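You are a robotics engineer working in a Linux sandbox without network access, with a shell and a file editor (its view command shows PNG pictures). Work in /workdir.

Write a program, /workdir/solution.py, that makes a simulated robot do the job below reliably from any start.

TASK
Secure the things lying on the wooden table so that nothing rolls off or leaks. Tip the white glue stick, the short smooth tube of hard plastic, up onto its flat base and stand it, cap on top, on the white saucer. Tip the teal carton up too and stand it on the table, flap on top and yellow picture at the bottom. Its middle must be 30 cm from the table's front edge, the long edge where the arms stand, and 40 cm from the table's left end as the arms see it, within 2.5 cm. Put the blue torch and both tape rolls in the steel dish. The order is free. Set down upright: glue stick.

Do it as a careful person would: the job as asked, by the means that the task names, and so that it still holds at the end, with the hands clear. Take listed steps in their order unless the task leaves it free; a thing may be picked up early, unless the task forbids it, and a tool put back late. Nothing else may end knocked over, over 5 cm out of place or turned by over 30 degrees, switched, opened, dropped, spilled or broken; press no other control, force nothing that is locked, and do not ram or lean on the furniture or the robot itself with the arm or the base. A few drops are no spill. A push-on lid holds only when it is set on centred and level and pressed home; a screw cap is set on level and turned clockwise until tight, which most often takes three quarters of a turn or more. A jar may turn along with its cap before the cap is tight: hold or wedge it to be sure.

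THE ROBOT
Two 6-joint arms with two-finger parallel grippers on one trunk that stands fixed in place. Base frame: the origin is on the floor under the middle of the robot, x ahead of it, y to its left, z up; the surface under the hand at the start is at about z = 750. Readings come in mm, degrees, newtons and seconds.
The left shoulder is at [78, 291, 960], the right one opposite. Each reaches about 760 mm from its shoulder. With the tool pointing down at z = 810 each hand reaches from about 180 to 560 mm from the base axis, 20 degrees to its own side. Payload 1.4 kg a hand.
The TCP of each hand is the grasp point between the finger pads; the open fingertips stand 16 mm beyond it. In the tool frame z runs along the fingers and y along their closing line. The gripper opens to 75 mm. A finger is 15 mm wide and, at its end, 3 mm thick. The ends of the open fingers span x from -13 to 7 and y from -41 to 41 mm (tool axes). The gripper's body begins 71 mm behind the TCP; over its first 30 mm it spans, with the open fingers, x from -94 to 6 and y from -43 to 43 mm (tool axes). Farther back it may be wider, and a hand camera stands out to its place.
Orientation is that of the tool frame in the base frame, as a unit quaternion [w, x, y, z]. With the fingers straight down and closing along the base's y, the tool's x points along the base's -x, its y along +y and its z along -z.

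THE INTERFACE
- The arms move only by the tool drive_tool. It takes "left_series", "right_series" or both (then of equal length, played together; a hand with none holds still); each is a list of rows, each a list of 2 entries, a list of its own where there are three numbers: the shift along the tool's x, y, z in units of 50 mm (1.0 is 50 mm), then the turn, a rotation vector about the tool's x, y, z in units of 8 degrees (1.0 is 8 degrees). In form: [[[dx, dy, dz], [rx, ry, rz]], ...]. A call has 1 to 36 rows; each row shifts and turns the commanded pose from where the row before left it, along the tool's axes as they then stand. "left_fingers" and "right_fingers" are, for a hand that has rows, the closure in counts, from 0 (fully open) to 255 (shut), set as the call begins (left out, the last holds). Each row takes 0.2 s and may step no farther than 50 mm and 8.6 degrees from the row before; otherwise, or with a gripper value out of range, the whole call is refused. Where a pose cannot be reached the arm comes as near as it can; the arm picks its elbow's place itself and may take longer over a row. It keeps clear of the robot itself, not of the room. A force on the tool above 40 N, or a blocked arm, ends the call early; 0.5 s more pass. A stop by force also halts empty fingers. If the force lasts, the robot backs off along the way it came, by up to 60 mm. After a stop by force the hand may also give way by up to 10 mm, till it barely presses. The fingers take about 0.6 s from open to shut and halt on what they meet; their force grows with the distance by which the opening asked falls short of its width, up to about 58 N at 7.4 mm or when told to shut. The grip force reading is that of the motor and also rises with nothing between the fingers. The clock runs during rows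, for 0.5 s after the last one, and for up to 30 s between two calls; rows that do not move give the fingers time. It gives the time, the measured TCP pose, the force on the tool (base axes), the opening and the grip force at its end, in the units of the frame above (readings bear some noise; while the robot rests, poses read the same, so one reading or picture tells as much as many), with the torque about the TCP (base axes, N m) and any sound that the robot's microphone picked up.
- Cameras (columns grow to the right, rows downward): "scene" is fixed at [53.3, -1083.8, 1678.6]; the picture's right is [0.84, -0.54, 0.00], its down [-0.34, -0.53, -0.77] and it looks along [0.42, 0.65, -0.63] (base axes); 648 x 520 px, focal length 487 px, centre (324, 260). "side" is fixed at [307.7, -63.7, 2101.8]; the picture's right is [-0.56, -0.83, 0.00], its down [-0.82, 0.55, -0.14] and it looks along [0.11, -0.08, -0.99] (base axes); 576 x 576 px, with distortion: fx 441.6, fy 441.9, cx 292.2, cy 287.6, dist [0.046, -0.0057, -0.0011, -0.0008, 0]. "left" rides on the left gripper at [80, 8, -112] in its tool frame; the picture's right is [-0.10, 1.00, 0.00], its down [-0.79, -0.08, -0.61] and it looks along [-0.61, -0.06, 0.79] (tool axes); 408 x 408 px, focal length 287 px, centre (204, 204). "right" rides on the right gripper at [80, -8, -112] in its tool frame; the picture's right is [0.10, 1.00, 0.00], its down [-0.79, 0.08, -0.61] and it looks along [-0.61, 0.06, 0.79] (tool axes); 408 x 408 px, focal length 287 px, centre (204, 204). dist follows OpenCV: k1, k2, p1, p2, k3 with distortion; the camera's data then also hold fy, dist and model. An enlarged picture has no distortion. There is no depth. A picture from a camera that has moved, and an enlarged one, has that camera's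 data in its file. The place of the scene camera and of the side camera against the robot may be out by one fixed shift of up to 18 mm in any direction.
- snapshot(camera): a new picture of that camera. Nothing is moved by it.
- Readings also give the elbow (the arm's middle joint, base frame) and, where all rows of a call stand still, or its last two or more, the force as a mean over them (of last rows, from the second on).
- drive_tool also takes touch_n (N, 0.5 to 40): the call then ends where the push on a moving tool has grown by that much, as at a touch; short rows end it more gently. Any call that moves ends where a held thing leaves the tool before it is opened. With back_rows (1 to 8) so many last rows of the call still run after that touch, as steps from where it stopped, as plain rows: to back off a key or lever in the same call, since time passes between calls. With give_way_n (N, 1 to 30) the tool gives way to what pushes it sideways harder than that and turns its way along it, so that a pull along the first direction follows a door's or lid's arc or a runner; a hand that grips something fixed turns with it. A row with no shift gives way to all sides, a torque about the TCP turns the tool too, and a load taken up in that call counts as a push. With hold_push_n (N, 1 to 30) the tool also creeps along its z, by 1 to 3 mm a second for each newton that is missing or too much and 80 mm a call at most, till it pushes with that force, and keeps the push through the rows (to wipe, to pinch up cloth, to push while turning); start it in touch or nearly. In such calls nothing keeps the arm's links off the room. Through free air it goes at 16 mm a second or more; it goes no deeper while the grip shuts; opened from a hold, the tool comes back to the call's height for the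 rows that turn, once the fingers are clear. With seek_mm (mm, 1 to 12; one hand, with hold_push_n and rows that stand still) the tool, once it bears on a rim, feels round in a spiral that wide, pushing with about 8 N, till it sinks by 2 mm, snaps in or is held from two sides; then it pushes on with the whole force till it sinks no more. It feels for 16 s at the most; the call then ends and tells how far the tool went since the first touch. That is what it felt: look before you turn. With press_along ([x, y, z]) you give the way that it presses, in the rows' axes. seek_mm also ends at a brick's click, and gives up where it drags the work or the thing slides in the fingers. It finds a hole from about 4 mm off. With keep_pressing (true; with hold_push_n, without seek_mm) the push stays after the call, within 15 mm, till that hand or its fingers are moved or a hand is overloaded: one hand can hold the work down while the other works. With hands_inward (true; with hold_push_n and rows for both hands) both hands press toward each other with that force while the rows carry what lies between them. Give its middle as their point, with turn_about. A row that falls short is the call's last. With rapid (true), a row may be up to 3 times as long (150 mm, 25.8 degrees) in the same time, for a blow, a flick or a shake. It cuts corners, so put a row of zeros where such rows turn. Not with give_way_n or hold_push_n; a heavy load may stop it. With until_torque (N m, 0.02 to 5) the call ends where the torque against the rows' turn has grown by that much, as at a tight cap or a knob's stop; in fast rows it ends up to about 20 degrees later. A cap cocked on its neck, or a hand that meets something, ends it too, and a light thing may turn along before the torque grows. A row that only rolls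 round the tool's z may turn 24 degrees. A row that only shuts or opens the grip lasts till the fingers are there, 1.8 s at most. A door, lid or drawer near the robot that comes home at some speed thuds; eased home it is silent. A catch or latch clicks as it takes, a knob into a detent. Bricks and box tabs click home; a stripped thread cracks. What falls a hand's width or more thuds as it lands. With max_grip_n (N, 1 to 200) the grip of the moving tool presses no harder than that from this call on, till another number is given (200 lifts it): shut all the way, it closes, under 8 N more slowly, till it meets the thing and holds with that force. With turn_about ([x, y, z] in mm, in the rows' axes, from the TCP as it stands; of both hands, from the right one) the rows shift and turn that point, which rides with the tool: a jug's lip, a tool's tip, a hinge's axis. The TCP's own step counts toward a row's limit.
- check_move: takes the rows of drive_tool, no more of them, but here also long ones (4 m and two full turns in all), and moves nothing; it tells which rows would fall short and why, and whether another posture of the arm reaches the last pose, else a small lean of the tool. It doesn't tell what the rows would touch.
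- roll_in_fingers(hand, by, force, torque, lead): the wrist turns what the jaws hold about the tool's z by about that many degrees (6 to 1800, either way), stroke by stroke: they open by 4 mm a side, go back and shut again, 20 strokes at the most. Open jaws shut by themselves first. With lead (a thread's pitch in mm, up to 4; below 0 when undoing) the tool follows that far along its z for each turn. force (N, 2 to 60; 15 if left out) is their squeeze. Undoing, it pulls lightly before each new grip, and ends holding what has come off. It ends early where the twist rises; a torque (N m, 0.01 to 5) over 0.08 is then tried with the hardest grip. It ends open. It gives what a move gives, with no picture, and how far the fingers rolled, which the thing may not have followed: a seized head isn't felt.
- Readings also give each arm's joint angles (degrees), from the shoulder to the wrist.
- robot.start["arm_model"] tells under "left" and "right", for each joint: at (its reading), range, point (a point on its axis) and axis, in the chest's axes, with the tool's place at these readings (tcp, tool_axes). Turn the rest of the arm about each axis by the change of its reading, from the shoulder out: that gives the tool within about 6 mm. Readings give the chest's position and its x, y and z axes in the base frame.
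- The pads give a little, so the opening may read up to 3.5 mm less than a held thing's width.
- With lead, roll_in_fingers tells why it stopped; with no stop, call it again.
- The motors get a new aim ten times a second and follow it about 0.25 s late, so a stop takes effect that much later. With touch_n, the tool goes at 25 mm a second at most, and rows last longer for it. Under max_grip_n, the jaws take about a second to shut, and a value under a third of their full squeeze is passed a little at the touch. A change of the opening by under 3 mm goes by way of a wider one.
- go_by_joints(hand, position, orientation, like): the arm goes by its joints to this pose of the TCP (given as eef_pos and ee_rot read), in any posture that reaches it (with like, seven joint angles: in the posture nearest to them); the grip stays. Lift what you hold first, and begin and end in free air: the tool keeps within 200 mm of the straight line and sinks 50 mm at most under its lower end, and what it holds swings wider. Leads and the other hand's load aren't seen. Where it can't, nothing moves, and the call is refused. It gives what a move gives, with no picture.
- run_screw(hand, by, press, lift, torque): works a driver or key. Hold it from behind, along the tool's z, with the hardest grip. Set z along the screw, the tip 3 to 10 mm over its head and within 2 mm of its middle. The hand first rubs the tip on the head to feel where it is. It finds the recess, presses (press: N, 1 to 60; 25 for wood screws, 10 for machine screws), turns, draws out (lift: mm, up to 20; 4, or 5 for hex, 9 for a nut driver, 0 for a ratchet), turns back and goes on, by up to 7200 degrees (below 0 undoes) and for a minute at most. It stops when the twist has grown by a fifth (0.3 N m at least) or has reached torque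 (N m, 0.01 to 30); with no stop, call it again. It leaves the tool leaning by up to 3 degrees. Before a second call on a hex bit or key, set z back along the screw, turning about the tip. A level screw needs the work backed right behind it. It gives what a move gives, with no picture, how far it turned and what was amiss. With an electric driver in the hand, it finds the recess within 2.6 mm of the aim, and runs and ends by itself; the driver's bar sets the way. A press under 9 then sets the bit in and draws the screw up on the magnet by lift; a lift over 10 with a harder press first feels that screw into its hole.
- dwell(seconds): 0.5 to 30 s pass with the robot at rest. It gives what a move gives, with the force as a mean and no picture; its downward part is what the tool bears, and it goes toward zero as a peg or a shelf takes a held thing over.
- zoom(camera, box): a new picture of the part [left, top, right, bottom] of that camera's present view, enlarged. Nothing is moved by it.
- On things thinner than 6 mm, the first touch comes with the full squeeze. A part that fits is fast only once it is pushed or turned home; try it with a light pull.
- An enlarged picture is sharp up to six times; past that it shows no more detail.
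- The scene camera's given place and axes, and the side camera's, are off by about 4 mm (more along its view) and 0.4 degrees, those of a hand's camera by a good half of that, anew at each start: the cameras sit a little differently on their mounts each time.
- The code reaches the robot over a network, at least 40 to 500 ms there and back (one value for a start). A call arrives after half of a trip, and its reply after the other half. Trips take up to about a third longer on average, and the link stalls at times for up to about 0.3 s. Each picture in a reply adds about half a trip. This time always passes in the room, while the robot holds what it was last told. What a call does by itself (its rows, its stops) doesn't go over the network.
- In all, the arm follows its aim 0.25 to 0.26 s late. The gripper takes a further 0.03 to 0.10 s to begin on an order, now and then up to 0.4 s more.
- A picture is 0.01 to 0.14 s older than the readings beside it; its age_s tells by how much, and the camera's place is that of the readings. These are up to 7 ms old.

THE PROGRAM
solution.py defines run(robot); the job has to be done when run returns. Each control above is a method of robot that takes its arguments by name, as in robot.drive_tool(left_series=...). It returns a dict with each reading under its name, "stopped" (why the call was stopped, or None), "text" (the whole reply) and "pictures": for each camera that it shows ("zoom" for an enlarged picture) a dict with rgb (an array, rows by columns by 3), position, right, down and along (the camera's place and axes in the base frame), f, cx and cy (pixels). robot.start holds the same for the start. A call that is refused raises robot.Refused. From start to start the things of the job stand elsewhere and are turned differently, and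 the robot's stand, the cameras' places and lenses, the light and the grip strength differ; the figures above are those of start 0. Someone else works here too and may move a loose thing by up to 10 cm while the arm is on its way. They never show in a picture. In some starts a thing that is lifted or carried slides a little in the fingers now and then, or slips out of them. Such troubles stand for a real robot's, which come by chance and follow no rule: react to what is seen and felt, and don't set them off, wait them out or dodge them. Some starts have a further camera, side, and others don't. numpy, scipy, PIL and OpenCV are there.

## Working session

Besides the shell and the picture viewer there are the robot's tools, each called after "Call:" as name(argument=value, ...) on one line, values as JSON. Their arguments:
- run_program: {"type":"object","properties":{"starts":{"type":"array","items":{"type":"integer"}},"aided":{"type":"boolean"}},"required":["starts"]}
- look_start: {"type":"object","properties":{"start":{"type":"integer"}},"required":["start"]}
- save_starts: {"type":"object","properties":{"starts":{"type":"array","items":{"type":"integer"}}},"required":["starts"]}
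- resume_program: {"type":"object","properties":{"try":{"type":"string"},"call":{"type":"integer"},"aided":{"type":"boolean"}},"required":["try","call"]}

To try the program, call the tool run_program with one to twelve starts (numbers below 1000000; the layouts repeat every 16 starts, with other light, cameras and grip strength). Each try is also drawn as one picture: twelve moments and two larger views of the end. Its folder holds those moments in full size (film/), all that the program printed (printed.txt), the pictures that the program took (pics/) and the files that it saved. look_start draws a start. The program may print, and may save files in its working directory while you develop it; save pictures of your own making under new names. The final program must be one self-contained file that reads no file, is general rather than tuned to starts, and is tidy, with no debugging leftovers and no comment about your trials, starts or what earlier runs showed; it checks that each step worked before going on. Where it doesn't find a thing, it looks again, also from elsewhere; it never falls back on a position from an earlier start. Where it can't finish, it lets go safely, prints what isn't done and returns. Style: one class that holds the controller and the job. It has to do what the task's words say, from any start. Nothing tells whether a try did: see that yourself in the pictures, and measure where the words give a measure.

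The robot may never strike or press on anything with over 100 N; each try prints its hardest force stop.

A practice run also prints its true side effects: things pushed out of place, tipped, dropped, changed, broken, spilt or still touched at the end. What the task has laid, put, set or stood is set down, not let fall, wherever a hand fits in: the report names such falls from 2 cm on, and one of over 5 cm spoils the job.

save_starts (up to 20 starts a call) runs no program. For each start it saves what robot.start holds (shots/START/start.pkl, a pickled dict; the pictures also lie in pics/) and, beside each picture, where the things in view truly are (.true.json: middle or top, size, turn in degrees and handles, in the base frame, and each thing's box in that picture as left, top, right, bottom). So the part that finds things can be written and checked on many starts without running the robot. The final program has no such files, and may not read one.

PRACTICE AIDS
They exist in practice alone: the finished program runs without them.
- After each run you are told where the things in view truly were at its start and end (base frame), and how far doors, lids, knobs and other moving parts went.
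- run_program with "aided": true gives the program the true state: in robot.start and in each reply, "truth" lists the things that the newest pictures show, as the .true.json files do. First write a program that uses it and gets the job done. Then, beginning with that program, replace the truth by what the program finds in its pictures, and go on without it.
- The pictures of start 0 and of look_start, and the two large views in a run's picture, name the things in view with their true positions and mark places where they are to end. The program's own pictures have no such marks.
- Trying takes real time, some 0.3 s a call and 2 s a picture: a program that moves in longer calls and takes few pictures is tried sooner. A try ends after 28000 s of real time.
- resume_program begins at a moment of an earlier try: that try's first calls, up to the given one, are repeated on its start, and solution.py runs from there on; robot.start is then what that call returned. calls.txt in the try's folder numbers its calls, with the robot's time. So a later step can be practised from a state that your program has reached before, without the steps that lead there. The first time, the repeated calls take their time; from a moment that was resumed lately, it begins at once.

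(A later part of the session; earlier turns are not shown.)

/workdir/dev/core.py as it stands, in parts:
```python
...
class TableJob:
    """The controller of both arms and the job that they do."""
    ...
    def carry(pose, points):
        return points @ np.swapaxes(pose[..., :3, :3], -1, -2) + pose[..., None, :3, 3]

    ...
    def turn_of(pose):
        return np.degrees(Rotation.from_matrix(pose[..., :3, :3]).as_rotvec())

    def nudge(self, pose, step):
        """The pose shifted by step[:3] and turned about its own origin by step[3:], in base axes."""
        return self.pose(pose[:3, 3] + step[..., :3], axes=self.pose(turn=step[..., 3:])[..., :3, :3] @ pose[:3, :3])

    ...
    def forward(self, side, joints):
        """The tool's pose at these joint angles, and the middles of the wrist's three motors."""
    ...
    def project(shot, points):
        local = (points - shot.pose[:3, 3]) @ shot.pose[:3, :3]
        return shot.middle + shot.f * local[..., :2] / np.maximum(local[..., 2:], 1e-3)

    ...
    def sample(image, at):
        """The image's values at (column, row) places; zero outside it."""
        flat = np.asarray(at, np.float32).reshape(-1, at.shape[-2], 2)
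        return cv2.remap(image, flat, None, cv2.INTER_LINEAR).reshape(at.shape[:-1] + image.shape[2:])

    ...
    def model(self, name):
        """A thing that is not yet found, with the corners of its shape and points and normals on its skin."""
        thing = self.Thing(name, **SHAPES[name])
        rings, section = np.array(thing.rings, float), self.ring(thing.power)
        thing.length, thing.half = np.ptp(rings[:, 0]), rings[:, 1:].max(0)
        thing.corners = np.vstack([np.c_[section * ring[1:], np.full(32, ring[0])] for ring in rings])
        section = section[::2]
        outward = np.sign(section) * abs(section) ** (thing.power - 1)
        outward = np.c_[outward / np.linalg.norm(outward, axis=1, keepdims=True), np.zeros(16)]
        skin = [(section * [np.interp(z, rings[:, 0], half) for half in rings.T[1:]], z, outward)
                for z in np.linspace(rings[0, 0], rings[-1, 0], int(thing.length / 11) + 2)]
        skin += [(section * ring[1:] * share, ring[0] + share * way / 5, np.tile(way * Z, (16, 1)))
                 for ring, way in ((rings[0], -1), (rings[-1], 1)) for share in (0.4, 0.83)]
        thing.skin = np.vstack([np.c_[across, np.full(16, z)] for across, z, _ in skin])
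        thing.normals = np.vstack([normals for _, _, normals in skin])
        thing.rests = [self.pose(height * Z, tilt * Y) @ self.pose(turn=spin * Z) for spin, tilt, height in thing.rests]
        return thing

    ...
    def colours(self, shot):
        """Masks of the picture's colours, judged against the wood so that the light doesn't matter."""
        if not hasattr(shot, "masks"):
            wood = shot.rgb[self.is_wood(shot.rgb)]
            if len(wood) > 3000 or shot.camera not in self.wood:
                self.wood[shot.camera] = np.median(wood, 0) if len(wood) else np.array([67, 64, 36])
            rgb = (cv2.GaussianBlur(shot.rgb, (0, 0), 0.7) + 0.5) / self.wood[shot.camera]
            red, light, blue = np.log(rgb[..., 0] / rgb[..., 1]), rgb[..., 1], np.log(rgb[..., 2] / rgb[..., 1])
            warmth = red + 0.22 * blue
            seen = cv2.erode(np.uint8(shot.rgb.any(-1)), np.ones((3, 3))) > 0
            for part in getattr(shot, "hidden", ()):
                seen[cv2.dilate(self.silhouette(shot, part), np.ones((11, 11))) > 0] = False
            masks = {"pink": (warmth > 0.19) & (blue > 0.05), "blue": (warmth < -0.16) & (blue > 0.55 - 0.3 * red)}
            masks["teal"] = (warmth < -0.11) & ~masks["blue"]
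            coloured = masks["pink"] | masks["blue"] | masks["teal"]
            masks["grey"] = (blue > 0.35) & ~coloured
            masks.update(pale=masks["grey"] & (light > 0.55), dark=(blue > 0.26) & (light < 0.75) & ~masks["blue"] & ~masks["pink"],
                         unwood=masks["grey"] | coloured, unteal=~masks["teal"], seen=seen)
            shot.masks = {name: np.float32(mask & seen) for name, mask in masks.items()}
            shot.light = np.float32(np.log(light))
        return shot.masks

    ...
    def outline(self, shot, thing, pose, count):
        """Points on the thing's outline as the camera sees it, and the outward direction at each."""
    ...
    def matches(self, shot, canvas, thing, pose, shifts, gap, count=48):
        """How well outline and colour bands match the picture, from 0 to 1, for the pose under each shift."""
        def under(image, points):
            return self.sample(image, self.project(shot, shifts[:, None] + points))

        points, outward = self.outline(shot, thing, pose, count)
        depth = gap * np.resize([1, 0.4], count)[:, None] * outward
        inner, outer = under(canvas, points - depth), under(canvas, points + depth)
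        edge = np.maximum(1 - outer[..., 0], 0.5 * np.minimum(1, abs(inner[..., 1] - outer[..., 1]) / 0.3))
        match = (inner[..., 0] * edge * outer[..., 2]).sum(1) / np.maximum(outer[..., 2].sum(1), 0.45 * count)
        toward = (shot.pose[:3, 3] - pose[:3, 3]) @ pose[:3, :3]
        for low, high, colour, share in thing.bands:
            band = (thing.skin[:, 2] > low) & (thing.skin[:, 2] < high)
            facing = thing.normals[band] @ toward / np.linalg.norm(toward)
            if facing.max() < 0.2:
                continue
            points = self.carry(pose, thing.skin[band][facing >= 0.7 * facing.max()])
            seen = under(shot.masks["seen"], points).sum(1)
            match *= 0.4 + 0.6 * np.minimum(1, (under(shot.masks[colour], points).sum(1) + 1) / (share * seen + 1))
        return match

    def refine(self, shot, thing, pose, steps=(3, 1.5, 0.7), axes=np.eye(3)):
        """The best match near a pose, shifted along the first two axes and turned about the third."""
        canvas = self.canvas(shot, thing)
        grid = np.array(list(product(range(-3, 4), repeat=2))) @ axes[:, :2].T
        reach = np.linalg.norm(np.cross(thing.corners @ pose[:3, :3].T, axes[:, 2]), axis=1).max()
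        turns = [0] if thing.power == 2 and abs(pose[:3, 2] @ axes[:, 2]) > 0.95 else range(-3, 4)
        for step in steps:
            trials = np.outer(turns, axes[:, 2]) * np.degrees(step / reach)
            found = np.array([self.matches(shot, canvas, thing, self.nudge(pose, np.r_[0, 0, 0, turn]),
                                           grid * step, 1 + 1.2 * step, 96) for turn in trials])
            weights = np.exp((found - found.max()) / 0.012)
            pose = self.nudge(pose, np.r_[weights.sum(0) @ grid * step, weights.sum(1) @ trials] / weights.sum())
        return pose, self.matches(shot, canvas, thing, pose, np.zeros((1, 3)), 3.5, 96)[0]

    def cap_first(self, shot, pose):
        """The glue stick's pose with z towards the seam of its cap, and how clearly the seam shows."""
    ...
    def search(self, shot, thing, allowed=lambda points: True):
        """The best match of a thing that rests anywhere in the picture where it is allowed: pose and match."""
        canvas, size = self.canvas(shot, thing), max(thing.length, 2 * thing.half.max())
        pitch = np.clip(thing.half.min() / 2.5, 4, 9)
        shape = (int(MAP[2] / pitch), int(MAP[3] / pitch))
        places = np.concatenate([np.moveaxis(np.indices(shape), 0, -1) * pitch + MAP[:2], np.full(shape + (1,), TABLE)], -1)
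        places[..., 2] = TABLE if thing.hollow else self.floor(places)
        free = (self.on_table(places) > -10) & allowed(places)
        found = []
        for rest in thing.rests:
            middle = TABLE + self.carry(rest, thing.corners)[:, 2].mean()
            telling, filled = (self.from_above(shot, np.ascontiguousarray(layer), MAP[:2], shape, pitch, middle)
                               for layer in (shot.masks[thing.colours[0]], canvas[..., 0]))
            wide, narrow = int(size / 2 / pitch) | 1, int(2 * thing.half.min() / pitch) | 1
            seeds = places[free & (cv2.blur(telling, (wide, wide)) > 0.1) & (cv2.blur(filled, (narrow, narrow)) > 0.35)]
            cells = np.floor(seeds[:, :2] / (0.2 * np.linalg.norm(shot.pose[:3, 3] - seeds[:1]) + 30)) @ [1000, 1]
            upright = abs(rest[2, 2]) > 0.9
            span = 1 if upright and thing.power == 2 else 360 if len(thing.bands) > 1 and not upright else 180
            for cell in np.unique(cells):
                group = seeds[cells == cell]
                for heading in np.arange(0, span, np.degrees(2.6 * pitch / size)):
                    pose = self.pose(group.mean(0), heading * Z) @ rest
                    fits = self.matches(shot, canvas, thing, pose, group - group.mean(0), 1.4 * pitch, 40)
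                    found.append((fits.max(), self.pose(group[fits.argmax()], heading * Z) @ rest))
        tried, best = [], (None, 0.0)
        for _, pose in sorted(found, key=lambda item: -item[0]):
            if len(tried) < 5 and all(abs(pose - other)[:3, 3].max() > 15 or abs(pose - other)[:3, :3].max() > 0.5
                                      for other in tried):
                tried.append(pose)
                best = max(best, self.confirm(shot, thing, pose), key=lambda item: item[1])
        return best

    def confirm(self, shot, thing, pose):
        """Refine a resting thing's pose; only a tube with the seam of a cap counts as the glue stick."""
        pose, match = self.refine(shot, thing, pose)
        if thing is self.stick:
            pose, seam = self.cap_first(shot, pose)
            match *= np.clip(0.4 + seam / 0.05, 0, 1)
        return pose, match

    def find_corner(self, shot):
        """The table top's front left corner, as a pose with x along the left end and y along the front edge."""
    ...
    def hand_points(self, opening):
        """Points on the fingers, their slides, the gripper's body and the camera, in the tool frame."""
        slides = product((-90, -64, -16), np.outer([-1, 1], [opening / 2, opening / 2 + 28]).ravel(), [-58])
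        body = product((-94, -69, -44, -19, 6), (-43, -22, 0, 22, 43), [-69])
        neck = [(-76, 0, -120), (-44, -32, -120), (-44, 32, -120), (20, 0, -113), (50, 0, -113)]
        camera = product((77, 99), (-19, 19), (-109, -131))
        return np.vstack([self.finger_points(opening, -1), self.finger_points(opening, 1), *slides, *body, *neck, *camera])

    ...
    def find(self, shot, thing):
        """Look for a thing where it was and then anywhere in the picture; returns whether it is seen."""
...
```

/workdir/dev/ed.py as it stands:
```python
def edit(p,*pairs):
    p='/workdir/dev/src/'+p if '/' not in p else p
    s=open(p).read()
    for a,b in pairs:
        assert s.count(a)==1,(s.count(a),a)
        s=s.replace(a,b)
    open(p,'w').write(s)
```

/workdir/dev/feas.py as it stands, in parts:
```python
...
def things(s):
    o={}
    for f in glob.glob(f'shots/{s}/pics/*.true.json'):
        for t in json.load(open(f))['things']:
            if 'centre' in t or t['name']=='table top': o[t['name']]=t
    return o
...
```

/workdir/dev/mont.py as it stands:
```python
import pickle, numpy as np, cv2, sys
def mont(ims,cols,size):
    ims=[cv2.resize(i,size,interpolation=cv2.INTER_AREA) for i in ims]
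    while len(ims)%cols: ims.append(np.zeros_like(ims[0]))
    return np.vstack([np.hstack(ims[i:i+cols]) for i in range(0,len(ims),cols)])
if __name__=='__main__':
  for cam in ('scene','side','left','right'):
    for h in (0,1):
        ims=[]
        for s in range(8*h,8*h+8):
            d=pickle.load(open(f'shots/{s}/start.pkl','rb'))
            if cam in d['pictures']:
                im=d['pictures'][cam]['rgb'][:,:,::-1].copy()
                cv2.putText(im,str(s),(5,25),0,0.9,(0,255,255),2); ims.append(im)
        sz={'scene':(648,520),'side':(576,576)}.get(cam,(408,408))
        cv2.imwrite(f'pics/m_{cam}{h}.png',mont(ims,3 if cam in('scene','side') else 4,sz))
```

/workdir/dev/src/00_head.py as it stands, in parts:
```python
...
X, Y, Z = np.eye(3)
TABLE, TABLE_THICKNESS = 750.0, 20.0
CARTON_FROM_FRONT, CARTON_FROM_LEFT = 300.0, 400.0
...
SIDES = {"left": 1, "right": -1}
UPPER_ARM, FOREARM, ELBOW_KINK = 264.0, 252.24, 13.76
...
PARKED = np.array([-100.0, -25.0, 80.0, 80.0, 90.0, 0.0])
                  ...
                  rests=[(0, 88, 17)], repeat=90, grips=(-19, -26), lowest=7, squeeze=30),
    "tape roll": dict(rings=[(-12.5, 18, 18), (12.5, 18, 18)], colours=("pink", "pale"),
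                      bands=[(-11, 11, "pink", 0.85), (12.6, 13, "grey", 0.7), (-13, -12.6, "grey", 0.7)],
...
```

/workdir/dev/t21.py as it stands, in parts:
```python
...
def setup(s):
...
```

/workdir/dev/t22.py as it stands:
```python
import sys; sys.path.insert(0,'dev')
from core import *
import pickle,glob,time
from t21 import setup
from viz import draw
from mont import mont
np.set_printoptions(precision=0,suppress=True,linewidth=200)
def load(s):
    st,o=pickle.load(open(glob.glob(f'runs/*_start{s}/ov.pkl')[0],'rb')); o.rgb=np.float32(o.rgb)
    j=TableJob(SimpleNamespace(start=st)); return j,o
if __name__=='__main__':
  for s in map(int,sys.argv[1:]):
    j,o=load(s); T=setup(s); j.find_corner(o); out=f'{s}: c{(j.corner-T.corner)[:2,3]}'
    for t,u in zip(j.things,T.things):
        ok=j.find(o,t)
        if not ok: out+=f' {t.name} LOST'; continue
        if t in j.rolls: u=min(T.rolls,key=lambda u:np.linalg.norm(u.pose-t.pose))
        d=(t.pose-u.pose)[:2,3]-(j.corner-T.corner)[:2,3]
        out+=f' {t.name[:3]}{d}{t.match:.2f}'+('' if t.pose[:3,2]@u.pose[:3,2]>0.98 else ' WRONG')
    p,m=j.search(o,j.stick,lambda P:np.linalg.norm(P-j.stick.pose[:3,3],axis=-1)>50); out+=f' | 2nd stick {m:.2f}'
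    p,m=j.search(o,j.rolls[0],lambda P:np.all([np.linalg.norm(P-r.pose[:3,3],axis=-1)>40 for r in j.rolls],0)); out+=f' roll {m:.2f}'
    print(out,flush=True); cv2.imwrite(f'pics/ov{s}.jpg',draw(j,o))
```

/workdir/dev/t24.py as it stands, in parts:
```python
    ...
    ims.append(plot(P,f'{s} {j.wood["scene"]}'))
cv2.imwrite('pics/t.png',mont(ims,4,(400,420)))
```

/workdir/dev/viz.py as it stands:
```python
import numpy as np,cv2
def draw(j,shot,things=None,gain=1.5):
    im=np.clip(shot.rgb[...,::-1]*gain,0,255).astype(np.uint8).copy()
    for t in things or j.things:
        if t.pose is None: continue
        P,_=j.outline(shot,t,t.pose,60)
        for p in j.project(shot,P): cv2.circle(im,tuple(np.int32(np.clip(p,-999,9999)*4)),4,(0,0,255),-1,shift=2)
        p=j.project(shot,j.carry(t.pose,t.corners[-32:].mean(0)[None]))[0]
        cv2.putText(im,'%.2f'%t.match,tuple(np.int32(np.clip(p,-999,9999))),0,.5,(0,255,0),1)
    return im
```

```bash
cd /workdir/dev; python3 - <<'E'
from ed import edit
edit('50_things.py',
("""        found = []
        for rest in thing.rests:
""","""        best = (None, 0.0)
        for rest in thing.rests:
"""),
("""            for cell in np.unique(cells):
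""","""            found, tried = [], []
            for cell in np.unique(cells):
"""),
("""        tried, best = [], (None, 0.0)
        for _, pose in sorted(found, key=lambda item: -item[0]):
            if len(tried) < 5 and all(abs(pose - other)[:3, 3].max() > 15 or abs(pose - other)[:3, :3].max() > 0.5
                                      for other in tried):
                tried.append(pose)
                best = max(best, self.confirm(shot, thing, pose), key=lambda item: item[1])
""","""            for fit, pose in sorted(found, key=lambda item: -item[0]):
                if len(tried) < 4 and fit > 0.15 and all(abs(pose - other)[:3, 3].max() > 15
                                                         or abs(pose - other)[:3, :3].max() > 0.5 for other in tried):
                    tried.append(pose)
                    best = max(best, self.confirm(shot, thing, pose), key=lambda item: item[1])
"""))
E
cat src/*.py > core.py; cd ..; python3 dev/t22.py 0 1 2 3 4 6 > /tmp/a.txt 2>&1 & python3 dev/t22.py 7 8 9 10 11 12 > /tmp/b.txt 2>&1; wait; cat /tmp/a.txt /tmp/b.txt | cut -d']' -f6-
cat > dev/t25.py <<'E'
import sys; sys.path.insert(0,'dev')
from t22 import *
ims=[]
for s in (3,6,10,12):
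    j,o=load(s); T=setup(s); j.find_corner(o); M=j.colours(o); off=(j.corner-T.corner)[:3,3]+[5,0,0]
    col=np.zeros_like(o.rgb,np.uint8)
    for n,c in (('grey',(110,110,110)),('pale',(255,255,255)),('dark',(90,0,90)),('pink',(120,120,255)),('blue',(255,60,0)),('teal',(160,160,0))): col[M[n]>0]=c
    for t,u,r in ((j.carton,T.carton,95),(j.rolls[0],T.rolls[0],32),(j.rolls[1],T.rolls[1],32)):
        p,m=j.refine(o,t,j.pose(off)@u.pose); c=j.project(o,p[None,:3,3])[0]; k=int(r*o.f/np.linalg.norm(o.pose[:3,3]-p[:3,3])); c=np.int32(c)
        for I in (np.uint8(255*np.clip(o.rgb[...,::-1]/200,0,1)**.7),col):
            im=cv2.resize(cv2.getRectSubPix(I,(2*k+1,)*2,tuple(map(float,c))),(300,300),interpolation=cv2.INTER_CUBIC)
            for q in j.project(o,j.outline(o,t,p,60)[0]): cv2.circle(im,tuple(np.int32((q-c+k+.5)*300/(2*k+1))),1,(0,255,0),-1)
            cv2.putText(im,'%.2f'%m,(4,16),0,.6,(0,255,255),2); ims.append(im)
cv2.imwrite('pics/t.png',mont(ims,6,(300,300)))
E
python3 dev/t25.py
```

```text
0.81 glu[1. 1.]0.97 tap[-1. -2.]0.93 tap[-1. -2.]0.86 | 2nd stick 0.45 roll 0.29
0.65 glu[4. 2.]0.90 tap[ 6. -3.]0.87 tap[ 6. -3.]0.73 | 2nd stick 0.51 roll 0.44
0.75 glu[0. 1.]0.80 tap[ 4. -8.]0.83 WRONG tap[ 1. -3.]0.83 | 2nd stick 0.47 roll 0.52
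0.79 glu[ 2. -2.]0.98 tap[ 1. -5.]0.73 tap[ 4. -2.]0.66 | 2nd stick 0.37 roll 0.41
0.74 glu[5. 0.]0.99 tap[7. 0.]0.91 tap[7. 0.]0.82 | 2nd stick 0.62 roll 0.37
0.86 glu[3. 2.]0.97 tap[5. 2.]0.80 tap[2. 1.]0.73 | 2nd stick 0.64 roll 0.00
0.80 glu[3. 3.]0.86 tap[4. 1.]0.84 tap[ 6. -4.]0.83 WRONG | 2nd stick 0.47 roll 0.00
0.75 glu[-4. -0.]0.98 tap[-3.  1.]0.88 tap[-5. -2.]0.83 | 2nd stick 0.39 roll 0.00
0.82 glu[5. 1.]0.93 tap[ 9. -4.]0.81 WRONG tap[ 9. -4.]0.78 WRONG | 2nd stick 0.47 roll 0.00
0.82 glu[6. 2.]1.00 tap[7. 1.]0.85 tap[10.  2.]0.80 | 2nd stick 0.65 roll 0.45
0.88 glu[4. 4.]0.96 tap[7. 9.]0.81 WRONG tap[ 5. 12.]0.76 WRONG | 2nd stick 0.57 roll 0.00
0.84 glu[ 3. -0.]0.95 tap[ 3. -2.]0.72 tap[ 6. -0.]0.71 | 2nd stick 0.73 roll 0.32
```

View /workdir/pics/t.png

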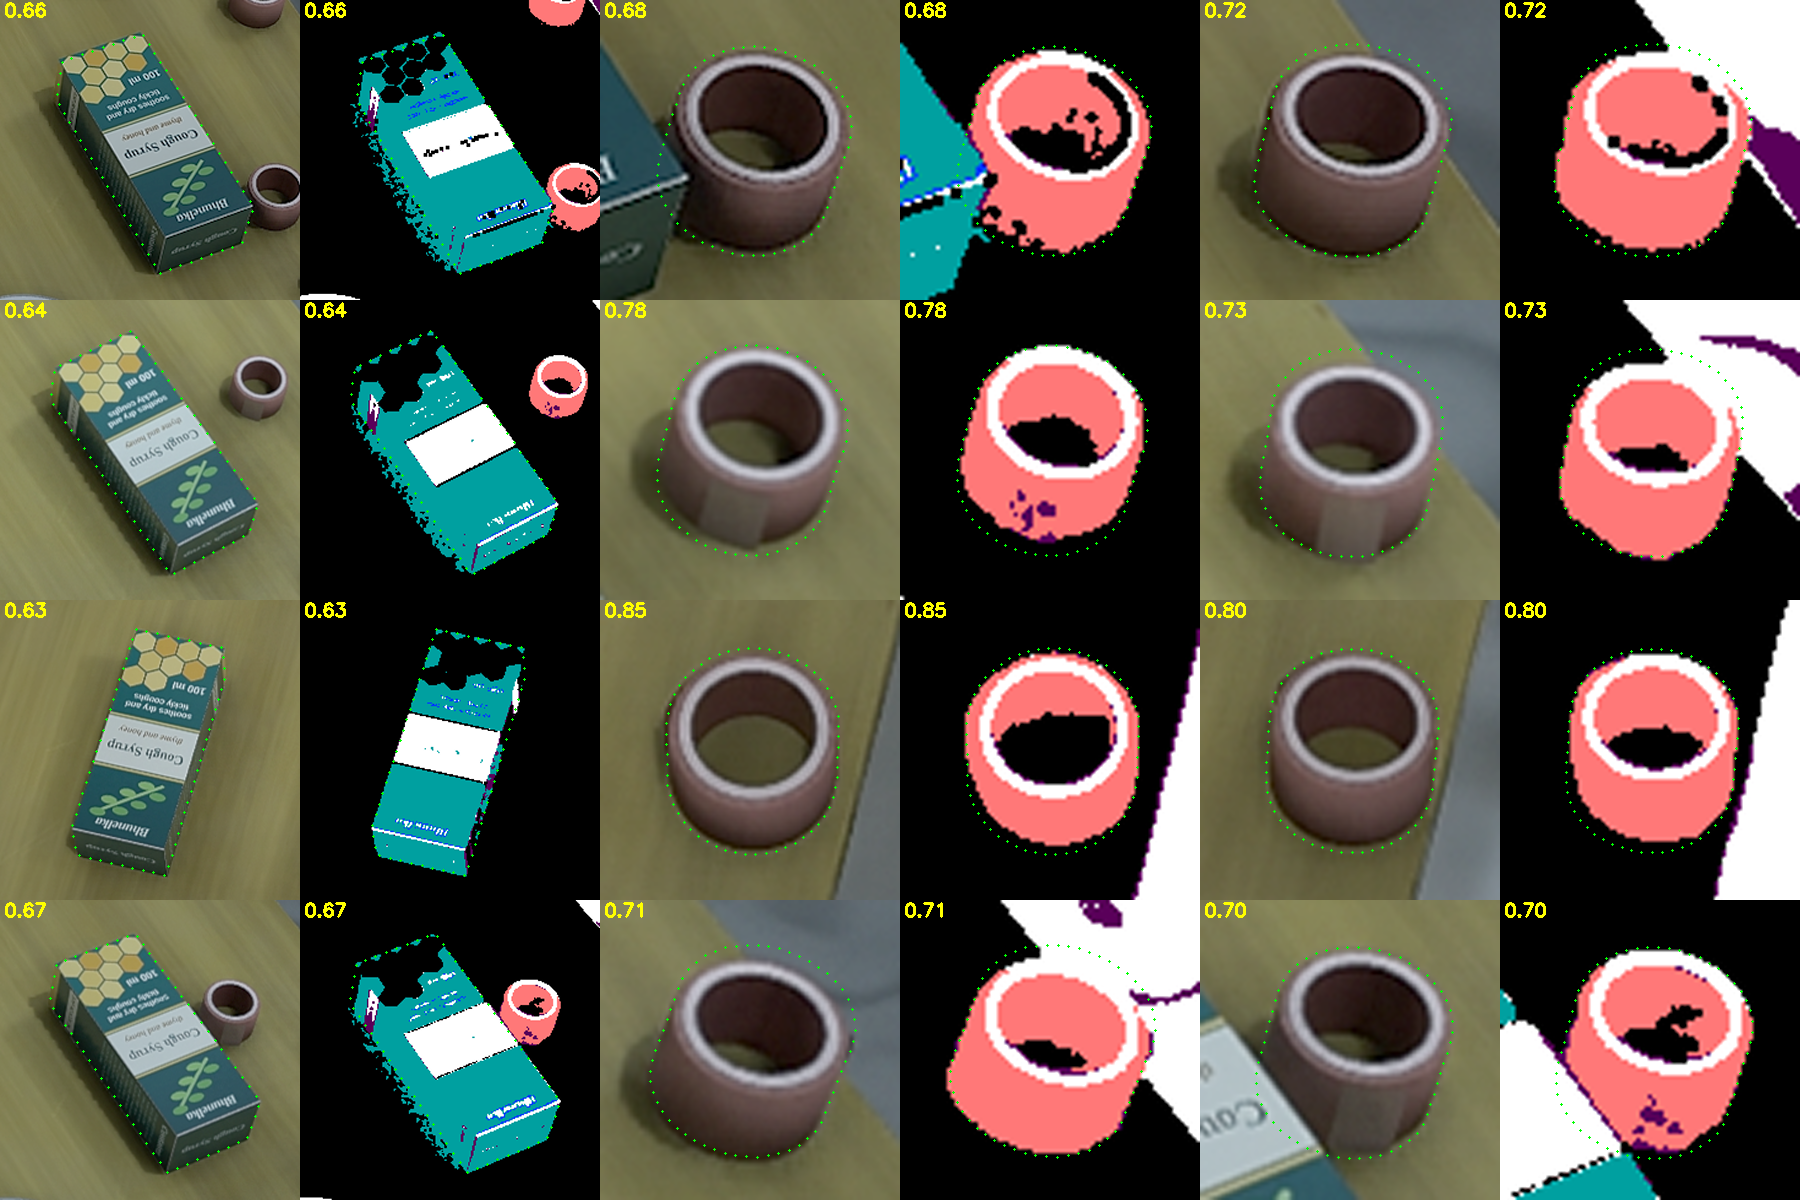

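```bash
cd /workdir/dev; python3 - <<'E'
from ed import edit
edit('50_things.py',
("""(warmth < -0.11) & ~masks["blue"]""","""(warmth < -0.11) & (blue > 0.14) & ~masks["blue"]"""),
("(0.4, 0.83)","(0.4, 0.86)"),
("facing.max() < 0.2","facing.max() < 0.04"))
edit('00_head.py',("rings=[(-12.5, 18, 18), (12.5, 18, 18)]","rings=[(-12.5, 16.5, 16.5), (-10, 17.7, 17.7), (10, 17.7, 17.7), (12.5, 16.5, 16.5)]"))
edit('50_things.py',("np.linspace(rings[0, 0], rings[-1, 0], int(thing.length / 11) + 2)","np.linspace(rings[0, 0], rings[-1, 0], int(thing.length / 11) + 3)"))
E
cat src/*.py > core.py; cd ..; python3 dev/t22.py 0 1 2 3 4 6 > /tmp/a.txt 2>&1 & python3 dev/t22.py 7 8 9 10 11 12 > /tmp/b.txt 2>&1; wait; cat /tmp/a.txt /tmp/b.txt | cut -d']' -f4-
cat > dev/t26.py <<'E'
import sys; sys.path.insert(0,'dev')
from t22 import *
ims=[]
for s in (0,1,3,4,8,9,10,11):
    j,o=load(s); T=setup(s); j.find_corner(o); D=[]
    for t in j.things[:2]+j.things[4:5]:
        j.find(o,t); D.append((t.pose-T.things[j.things.index(t)].pose)[:3,3])
    print(s,o.pose[:3,3]-j.corner[:3,3],np.array(D)[:,:2].ravel(),(j.corner-T.corner)[:2,3],j.turn_of(j.corner)[2].round(2))
    im=np.uint8(255*np.clip(o.rgb[...,::-1]/200,0,1)**.7)
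    for P in ([0,-250,0],[150,0,0]):
        c=j.carry(j.corner,np.array([P],float))[0]; q=np.int32(j.project(o,c)); k=30
        I=cv2.resize(cv2.getRectSubPix(im,(2*k+1,)*2,tuple(map(float,q))),(300,300),interpolation=cv2.INTER_CUBIC)
        for dz,col in((0,(0,0,255)),(-20,(0,255,0))):
          for a in range(-30,31,10):
            p=j.project(o,c+dz*Z+a*(j.corner[:3,1] if P[0]==0 else j.corner[:3,0])); cv2.circle(I,tuple(np.int32((p-q+k+.5)*300/(2*k+1))),2,col,-1)
        cv2.putText(I,str(s),(4,16),0,.6,(0,255,255),2); ims.append(I)
cv2.imwrite('pics/t.png',mont(ims,6,(300,300)))
E
python3 dev/t26.py
```

```text
1.00 car[ 0. -2.]0.89 tor[-1. -4.]0.84 glu[1. 1.]0.97 tap[-1. -2.]1.00 tap[-1. -2.]0.94 | 2nd stick 0.47 roll 0.33
1.00 car[ 6. -2.]0.88 tor[ 5. -1.]0.70 glu[4. 2.]0.90 tap[ 6. -3.]0.99 tap[ 7. -4.]0.84 | 2nd stick 0.51 roll 0.44
1.00 car[-0. -2.]0.74 tor[ 1. -4.]0.81 glu[0. 1.]0.80 tap[ 0. -2.]0.99 tap[-0. -1.]0.94 | 2nd stick 0.46 roll 0.54
0.99 car[ 3. -3.]0.76 tor[ 6. -1.]0.83 glu[ 2. -2.]0.98 tap[ 2. -5.]0.83 tap[ 3. -2.]0.79 | 2nd stick 0.37 roll 0.38
1.00 car[ 6. -1.]0.72 tor[7. 1.]0.75 glu[5. 1.]0.99 tap[6. 0.]1.00 tap[ 6. -0.]0.96 | 2nd stick 0.62 roll 0.37
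1.00 car[2. 1.]0.79 tor[5. 0.]0.86 glu[3. 2.]0.97 tap[4. 2.]0.98 tap[4. 2.]0.86 | 2nd stick 0.64 roll 0.00
1.00 car[3. 1.]0.75 tor[ 5. -2.]0.86 glu[3. 3.]0.86 tap[4. 1.]1.00 tap[4. 1.]0.99 | 2nd stick 0.48 roll 0.00
1.00 car[-4. -0.]0.93 tor[-6. -2.]0.78 glu[-4. -0.]0.98 tap[-3.  1.]1.00 tap[-4. -0.]1.00 | 2nd stick 0.40 roll 0.31
0.99 car[6. 2.]0.66 tor[ 4. -2.]0.82 glu[5. 1.]0.93 tap[7. 0.]1.00 tap[ 7. -0.]0.96 | 2nd stick 0.44 roll 0.00
1.00 car[9. 2.]0.64 tor[6. 2.]0.82 glu[6. 2.]1.00 tap[7. 1.]0.99 tap[9. 1.]0.95 | 2nd stick 0.65 roll 0.46
0.98 car[3. 4.]0.64 tor[4. 3.]0.87 glu[4. 4.]0.96 tap[5. 6.]0.92 tap[4. 5.]0.90 | 2nd stick 0.57 roll 0.00
1.00 car[ 5. -1.]0.77 tor[7. 0.]0.82 glu[ 3. -0.]0.95 tap[ 5. -1.]0.82 tap[ 5. -1.]0.79 | 2nd stick 0.73 roll 0.35
0 [ -194. -1425.   929.] [ -5. -11.  -4. -15.  -3.  -8.] [-3. -9.] -0.38
1 [  289. -1527.   934.] [-15.  -4. -15.  -4. -19.   2.] [-23.  -0.] 0.3
3 [592. 209. 997.] [-20.  -1. -17.   5. -22.   4.] [-24.   6.] -0.26
4 [ 581.   48. 1136.] [-12.   7. -12.   8. -15.   7.] [-20.   7.] 0.31
8 [ -341. -1327.   918.] [-14.  -9. -18. -14. -14. -10.] [-10. -10.] -0.54
9 [  386. -1278.  1140.] [ 7.  2.  5. -1.  4.  1.] [-1. -1.] 0.34
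10 [-111.  284. 1414.] [19. -9. 15. -6. 16. -9.] [ 10. -11.] 0.55
11 [479. 360. 810.] [26. 18. 22. 13. 25. 13.] [22.  9.] 0.29
```

View /workdir/pics/t.png

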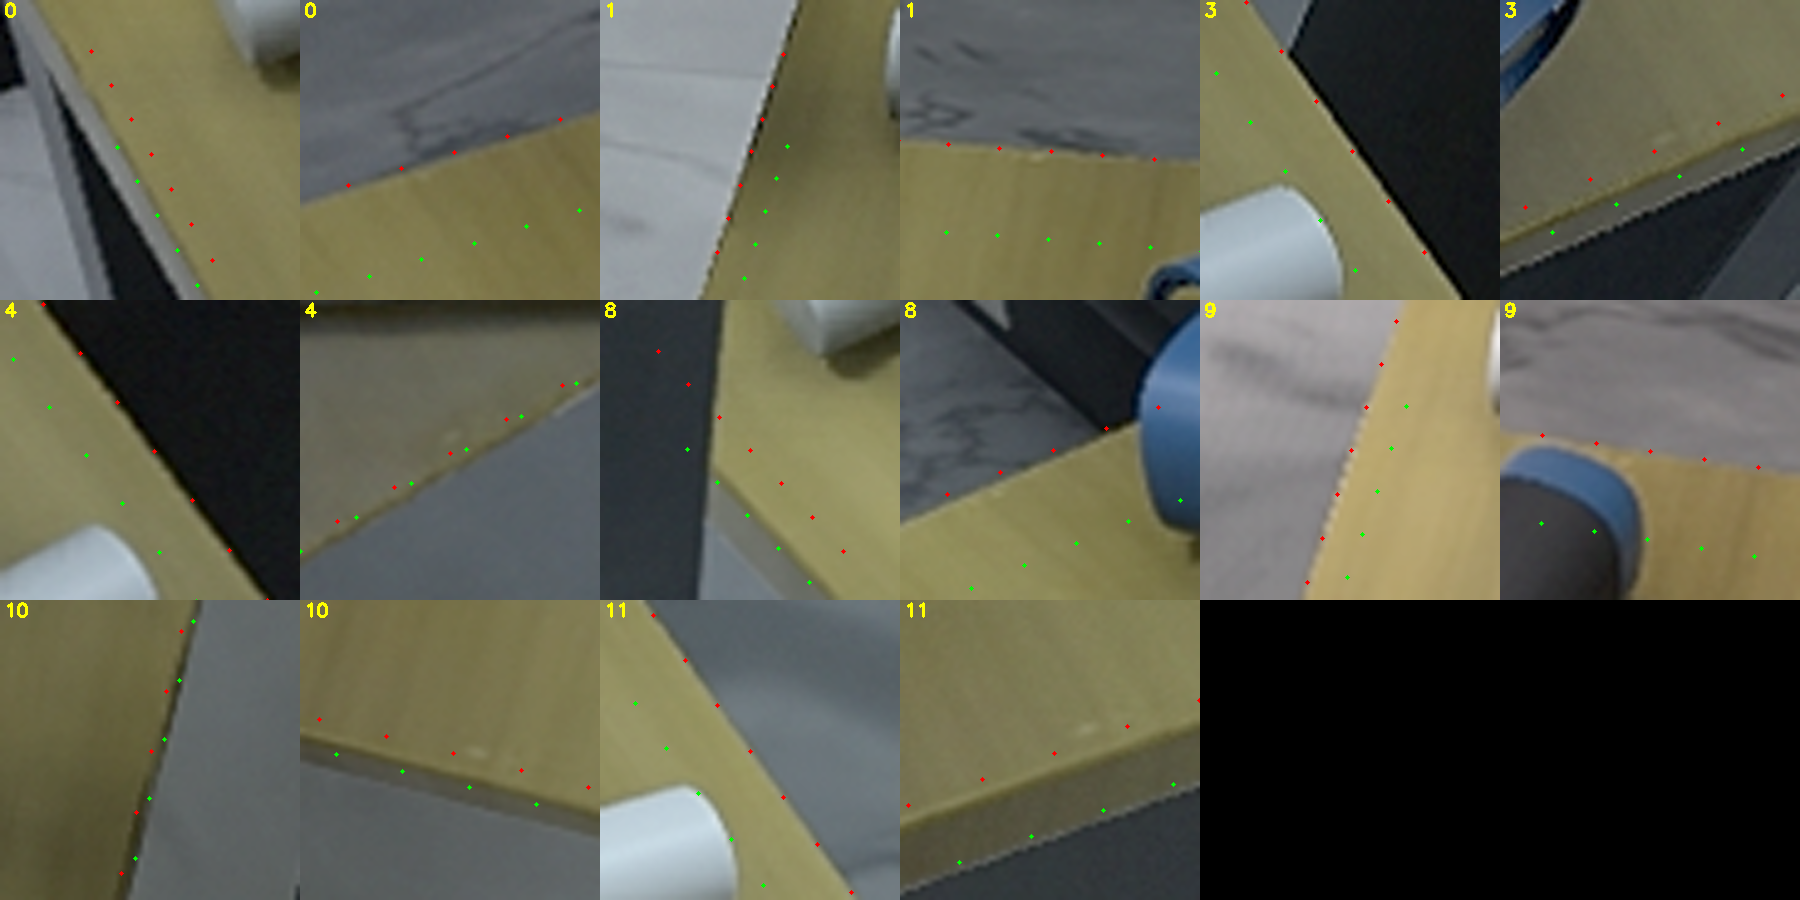

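```bash
cd /workdir; cat > dev/t27.py <<'E'
import sys; sys.path.insert(0,'dev')
from t22 import *
import os
S=sorted(map(int,os.listdir('shots')),key=lambda s:(s%16,s))
def hidden(j,eye,side,q,front):
    tool,mot=j.forward(side,q); sign=SIDES[side]
    pan,lift=np.radians(q[:2]); out=np.cos(pan)*X-sign*np.sin(pan)*Y; sh=np.array([60,300*sign,960.]); el=sh+20*out+UPPER_ARM*(np.sin(lift)*out+np.cos(lift)*Z)
    P=np.vstack([np.linspace(sh-80*Z,sh,3),np.linspace(sh,el,8),np.linspace(el,mot[0],8),mot]); R=np.full(len(P),48.)
    H=j.carry(tool,j.hand_points(75)); P=np.r_[P,H]; R=np.r_[R,np.full(len(H),12.)]
    G=np.stack(np.meshgrid(np.arange(front,front+350,10),np.arange(-380,380,10),[750]),-1).reshape(-1,3)
    d=G-eye; d/=np.linalg.norm(d,axis=1,keepdims=True)
    return (np.linalg.norm(np.cross(d[:,None],(P-eye)[None]),axis=-1)<R).any(1).mean()
C=[PARKED,np.array([-140,-25,80,80,90,0.]),np.array([-100,-60,130,80,90,0.]),np.array([-140,0,80,80,90,0.]),np.array([-100,10,40,80,90,0.])]
last=None
for s in S:
    j=setup(s); eye=np.array(j.robot.start['pictures']['scene']['position'])
    if last is None: print(j.low,j.high)
    h=[[round(100*hidden(j,eye,side,q,j.corner[0,3])) for q in C] for side in SIDES]
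    if np.max(h)>0 or s<16: print(s%16,s,eye,h)
    last=s
E
python3 dev/t27.py
```

```text
[-148.  -88.    2.  -88.    2. -118.] [173. 118. 175.  88. 178. 118.]
0 0 [   53. -1084.  1679.] [[0, 0, 0, 0, 0], [0, 0, 0, 0, 0]]
1 1 [  466. -1177.  1684.] [[0, 0, 0, 0, 0], [0, 0, 0, 0, 0]]
2 2 [  745. -1200.  1662.] [[0, 0, 0, 0, 0], [0, 0, 0, 0, 0]]
2 30002 [  26. -957. 1812.] [[0, 0, 0, 0, 0], [0, 3, 0, 0, 0]]
3 3 [ 869.  615. 1747.] [[0, 0, 0, 0, 0], [0, 0, 0, 0, 0]]
4 4 [ 811.  455. 1886.] [[0, 0, 0, 0, 0], [0, 0, 0, 0, 0]]
5 5 [ 508.  600. 1749.] [[0, 0, 0, 0, 0], [0, 0, 0, 0, 0]]
6 6 [ 878.  492. 1837.] [[0, 0, 0, 0, 0], [0, 0, 0, 0, 0]]
7 7 [  772. -1038.  1802.] [[0, 0, 0, 0, 0], [0, 0, 0, 0, 0]]
8 8 [ -101. -1037.  1668.] [[0, 0, 0, 0, 0], [11, 8, 3, 1, 18]]
9 9 [ 686. -878. 1890.] [[0, 0, 0, 0, 0], [0, 0, 0, 0, 0]]
10 10 [  98.  624. 2164.] [[0, 1, 0, 0, 0], [0, 0, 0, 0, 0]]
11 11 [ 801.  769. 1560.] [[0, 0, 0, 0, 0], [0, 0, 0, 0, 0]]
12 12 [ 878.  542. 1718.] [[0, 0, 0, 0, 0], [0, 0, 0, 0, 0]]
13 13 [  691. -1087.  1683.] [[0, 0, 0, 0, 0], [0, 0, 0, 0, 0]]
14 14 [ 695. -988. 1796.] [[0, 0, 0, 0, 0], [0, 0, 0, 0, 0]]
15 15 [ 794.  836. 1502.] [[0, 0, 0, 0, 0], [0, 0, 0, 0, 0]]
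```

```bash
cd /workdir/dev; python3 - <<'E'
from ed import edit
edit('00_head.py',("750.0, 20.0","750.0, 14.0"))
edit('50_things.py',
("""    def refine(self, shot, thing, pose, steps=(3, 1.5, 0.7), axes=np.eye(3)):
        \"\"\"The best match near a pose, shifted along the first two axes and turned about the third.\"\"\"
        canvas = self.canvas(shot, thing)
""","""    def contrasts(self, shot, canvas, thing, pose, shifts, gap, count=48):
        \"\"\"How much of the outline runs along a step in brightness, whatever the colours, under each shift.\"\"\"
        points, outward = self.outline(shot, thing, pose, count)
        inner, outer = (self.sample(canvas, self.project(shot, shifts[:, None] + points + depth * gap * outward))
                        for depth in (-0.55, 0.55))
        step, seen = abs(inner[..., 1] - outer[..., 1]), inner[..., 2] * outer[..., 2]
        return (seen * step / (step + 0.06)).sum(1) / np.maximum(seen.sum(1), 0.3 * count)

    def refine(self, shot, thing, pose, steps=(3, 1.5, 0.7), axes=np.eye(3), measure=None):
        \"\"\"The best match near a pose, shifted along the first two axes and turned about the third.\"\"\"
        canvas, measure = self.canvas(shot, thing), measure or self.matches
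"""),
("""np.array([self.matches(shot, canvas, thing, self.nudge(pose, np.r_[0, 0, 0, turn]),
                                           grid""","""np.array([measure(shot, canvas, thing, self.nudge(pose, np.r_[0, 0, 0, turn]),
                                      grid"""),
("return pose, self.matches(shot, canvas, thing, pose, np.zeros((1, 3)), 3.5, 96)[0]","return pose, measure(shot, canvas, thing, pose, np.zeros((1, 3)), 3.5, 96)[0]"))
E
cat src/*.py > core.py; cd ..
cat > dev/st.py <<'E'
import sys; sys.path.insert(0,'/workdir/dev')
from core import *
import pickle,glob,time
from viz import draw
from mont import mont
np.set_printoptions(precision=1,suppress=True,linewidth=200)
def states(run):
    d=glob.glob(f'/workdir/runs/{run}*')[0]; return {s['n']:s for s in pickle.load(open(d+'/states.pkl','rb'))}
def at(s):
    j=TableJob(SimpleNamespace(start=pickle.load(open('/workdir/shots/0/start.pkl','rb'))))
    for t,p in zip(j.things,s['poses']): t.pose=p
    j.corner=s['corner']; j.wood=dict(s['wood']); sh=SimpleNamespace(**vars(s['shot'])); sh.rgb=np.float32(sh.rgb); return j,sh
E
cat > dev/t28.py <<'E'
from st import *
S=states('008'); ims=[]
for n in (3,7,16,26,29):
    s=S[n]; j,sh=at(s); m=s['move']; t=[t for t in j.things if t.name==m['name']][0]; sh.hidden=sh.hidden[:3]
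    tool=s['tool'][m['side']]; p0=tool@np.linalg.inv(m['grasp']); A=tool[:3,:3][:,[0,2,1]]
    for dx,dz,r in ((0,0,0),(0,0,8),(0,0,-8),(6,0,0),(0,6,0),(-5,-5,6)):
        p=j.nudge(p0,np.r_[A@[dx,dz,0],A[:,2]*r]); m0=j.contrasts(sh,j.canvas(sh,t),t,p,np.zeros((1,3)),3.5,96)[0]
        p,mt=j.refine(sh,t,p,axes=A,measure=j.contrasts)
        print(n,t.name,(dx,dz,r),round(m0,2),'->',(p-p0)[:3,3]@A,j.turn_of(p@np.linalg.inv(p0))@A,round(mt,2))
        if r==0 and dx==dz==0: ims.append(draw(j,sh,[SimpleNamespace(**{**vars(t),'pose':p,'match':mt})]))
for n in (30,31):
    j,sh=at(S[n]); t=j.stick; p0=j.pose([548,138,795.8]); c=j.canvas(sh,t)
    p,mt=j.refine(sh,t,p0,measure=j.contrasts); print(n,p[:3,3],mt,j.cap_first(sh,p)[1],j.cap_first(sh,p)[0][2,2])
    print(' lying',max(j.refine(sh,t,j.pose([548+a,138+b,770],h*Z)@t.rests[0],measure=j.contrasts)[1] for h in range(0,180,20) for a in(-15,0,15) for b in(-15,0,15)))
j,sh=at(S[27]); t=j.stick; print('empty',j.refine(sh,t,p0,measure=j.contrasts)[1],max(j.refine(sh,t,j.pose([548+a,138+b,770],h*Z)@t.rests[0],measure=j.contrasts)[1] for h in range(0,180,20) for a in(-15,0,15) for b in(-15,0,15)))
cv2.imwrite('/workdir/pics/t.png',mont(ims,5,(380,380)))
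E
cd dev; python3 t28.py
```

```text
3 torch (0, 0, 0) 0.7 -> [ 4.6  9.8 -0. ] [-0.   0.  -5.5] 0.78
3 torch (0, 0, 8) 0.7 -> [ 1.7 11.3  0. ] [0.  0.  1.2] 0.79
3 torch (0, 0, -8) 0.73 -> [ 6.7  7.7 -0. ] [-0.   0.  -9.7] 0.79
3 torch (6, 0, 0) 0.66 -> [5.2 9.9 0. ] [ 0.  -0.  -5.9] 0.8
3 torch (0, 6, 0) 0.78 -> [ 4.2 13.4  0. ] [-0.   0.  -2.7] 0.8
3 torch (-5, -5, 6) 0.61 -> [1.1 5.1 0. ] [-0.  -0.  -2.8] 0.78
7 tape roll (0, 0, 0) 0.82 -> [ 2.8 -1.   0. ] [0. 0. 4.] 0.91
7 tape roll (0, 0, 8) 0.81 -> [ 2.7 -1.   0. ] [0.  0.  5.2] 0.91
7 tape roll (0, 0, -8) 0.86 -> [ 3.  -0.8 -0. ] [-0.  -0.  -1.8] 0.9
7 tape roll (6, 0, 0) 0.75 -> [ 2.6 -0.4  0. ] [ 0.  -0.   1.8] 0.92
7 tape roll (0, 6, 0) 0.93 -> [1.4 2.9 0. ] [-0.   0.   2.7] 0.93
7 tape roll (-5, -5, 6) 0.74 -> [ 2.6 -0.8 -0. ] [0.  0.  5.1] 0.91
16 tape roll (0, 0, 0) 0.9 -> [-0.2  1.3  0. ] [ 0.  -0.   0.7] 0.9
16 tape roll (0, 0, 8) 0.9 -> [-1.1  2.3 -0. ] [ 0. -0.  5.] 0.9
16 tape roll (0, 0, -8) 0.8 -> [ 1.   0.4 -0. ] [ 0.  -0.  -3.6] 0.91
16 tape roll (6, 0, 0) 0.66 -> [0.2 0.8 0. ] [-0. -0. -0.] 0.9
16 tape roll (0, 6, 0) 0.88 -> [-3.9  9.2 -0. ] [ 0.  -0.   4.8] 0.93
16 tape roll (-5, -5, 6) 0.8 -> [-0.6  1.7  0. ] [-0.  -0.   3.7] 0.9
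26 glue stick (0, 0, 0) 0.69 -> [-2.1  4.  -0. ] [ 0.  -0.  -5.9] 0.7
26 glue stick (0, 0, 8) 0.66 -> [-8.3  6.9 -0. ] [ 0.  -0.  10.1] 0.71
26 glue stick (0, 0, -8) 0.68 -> [-12.7  -8.7   0. ] [ -0.   -0.  -11.1] 0.75
26 glue stick (6, 0, 0) 0.63 -> [ 0.8  2.2 -0. ] [-0.  -0.  -4.7] 0.7
26 glue stick (0, 6, 0) 0.64 -> [-7.3  7.4 -0. ] [ 0.  -0.   3.1] 0.68
26 glue stick (-5, -5, 6) 0.54 -> [ -9.8 -11.8   0. ] [ 0.   0.  -2.8] 0.73
29 glue stick (0, 0, 0) 0.85 -> [ 2.2 -0.1 -0. ] [-0. -0.  4.] 0.89
29 glue stick (0, 0, 8) 0.57 -> [-8.4  4.9  0. ] [ 0.  -0.  19.8] 0.86
29 glue stick (0, 0, -8) 0.5 -> [ 1.5  1.2 -0. ] [-0.  -0.   3.7] 0.89
29 glue stick (6, 0, 0) 0.57 -> [ 2.2 -0.1 -0. ] [-0. -0.  4.] 0.89
29 glue stick (0, 6, 0) 0.83 -> [-0.9  5.5 -0. ] [-0.   0.   2.1] 0.87
29 glue stick (-5, -5, 6) 0.21 -> [-9.7  5.4  0. ] [-0.  -0.  18.6] 0.85
30 [549.7 135.2 795.8] 0.80550355 0.17418194 1.0
 lying 0.7075074
31 [548.6 136.5 795.8] 0.6925928 0.18595076 1.0
 lying 0.5877544
empty 0.25077507 0.4848447
```

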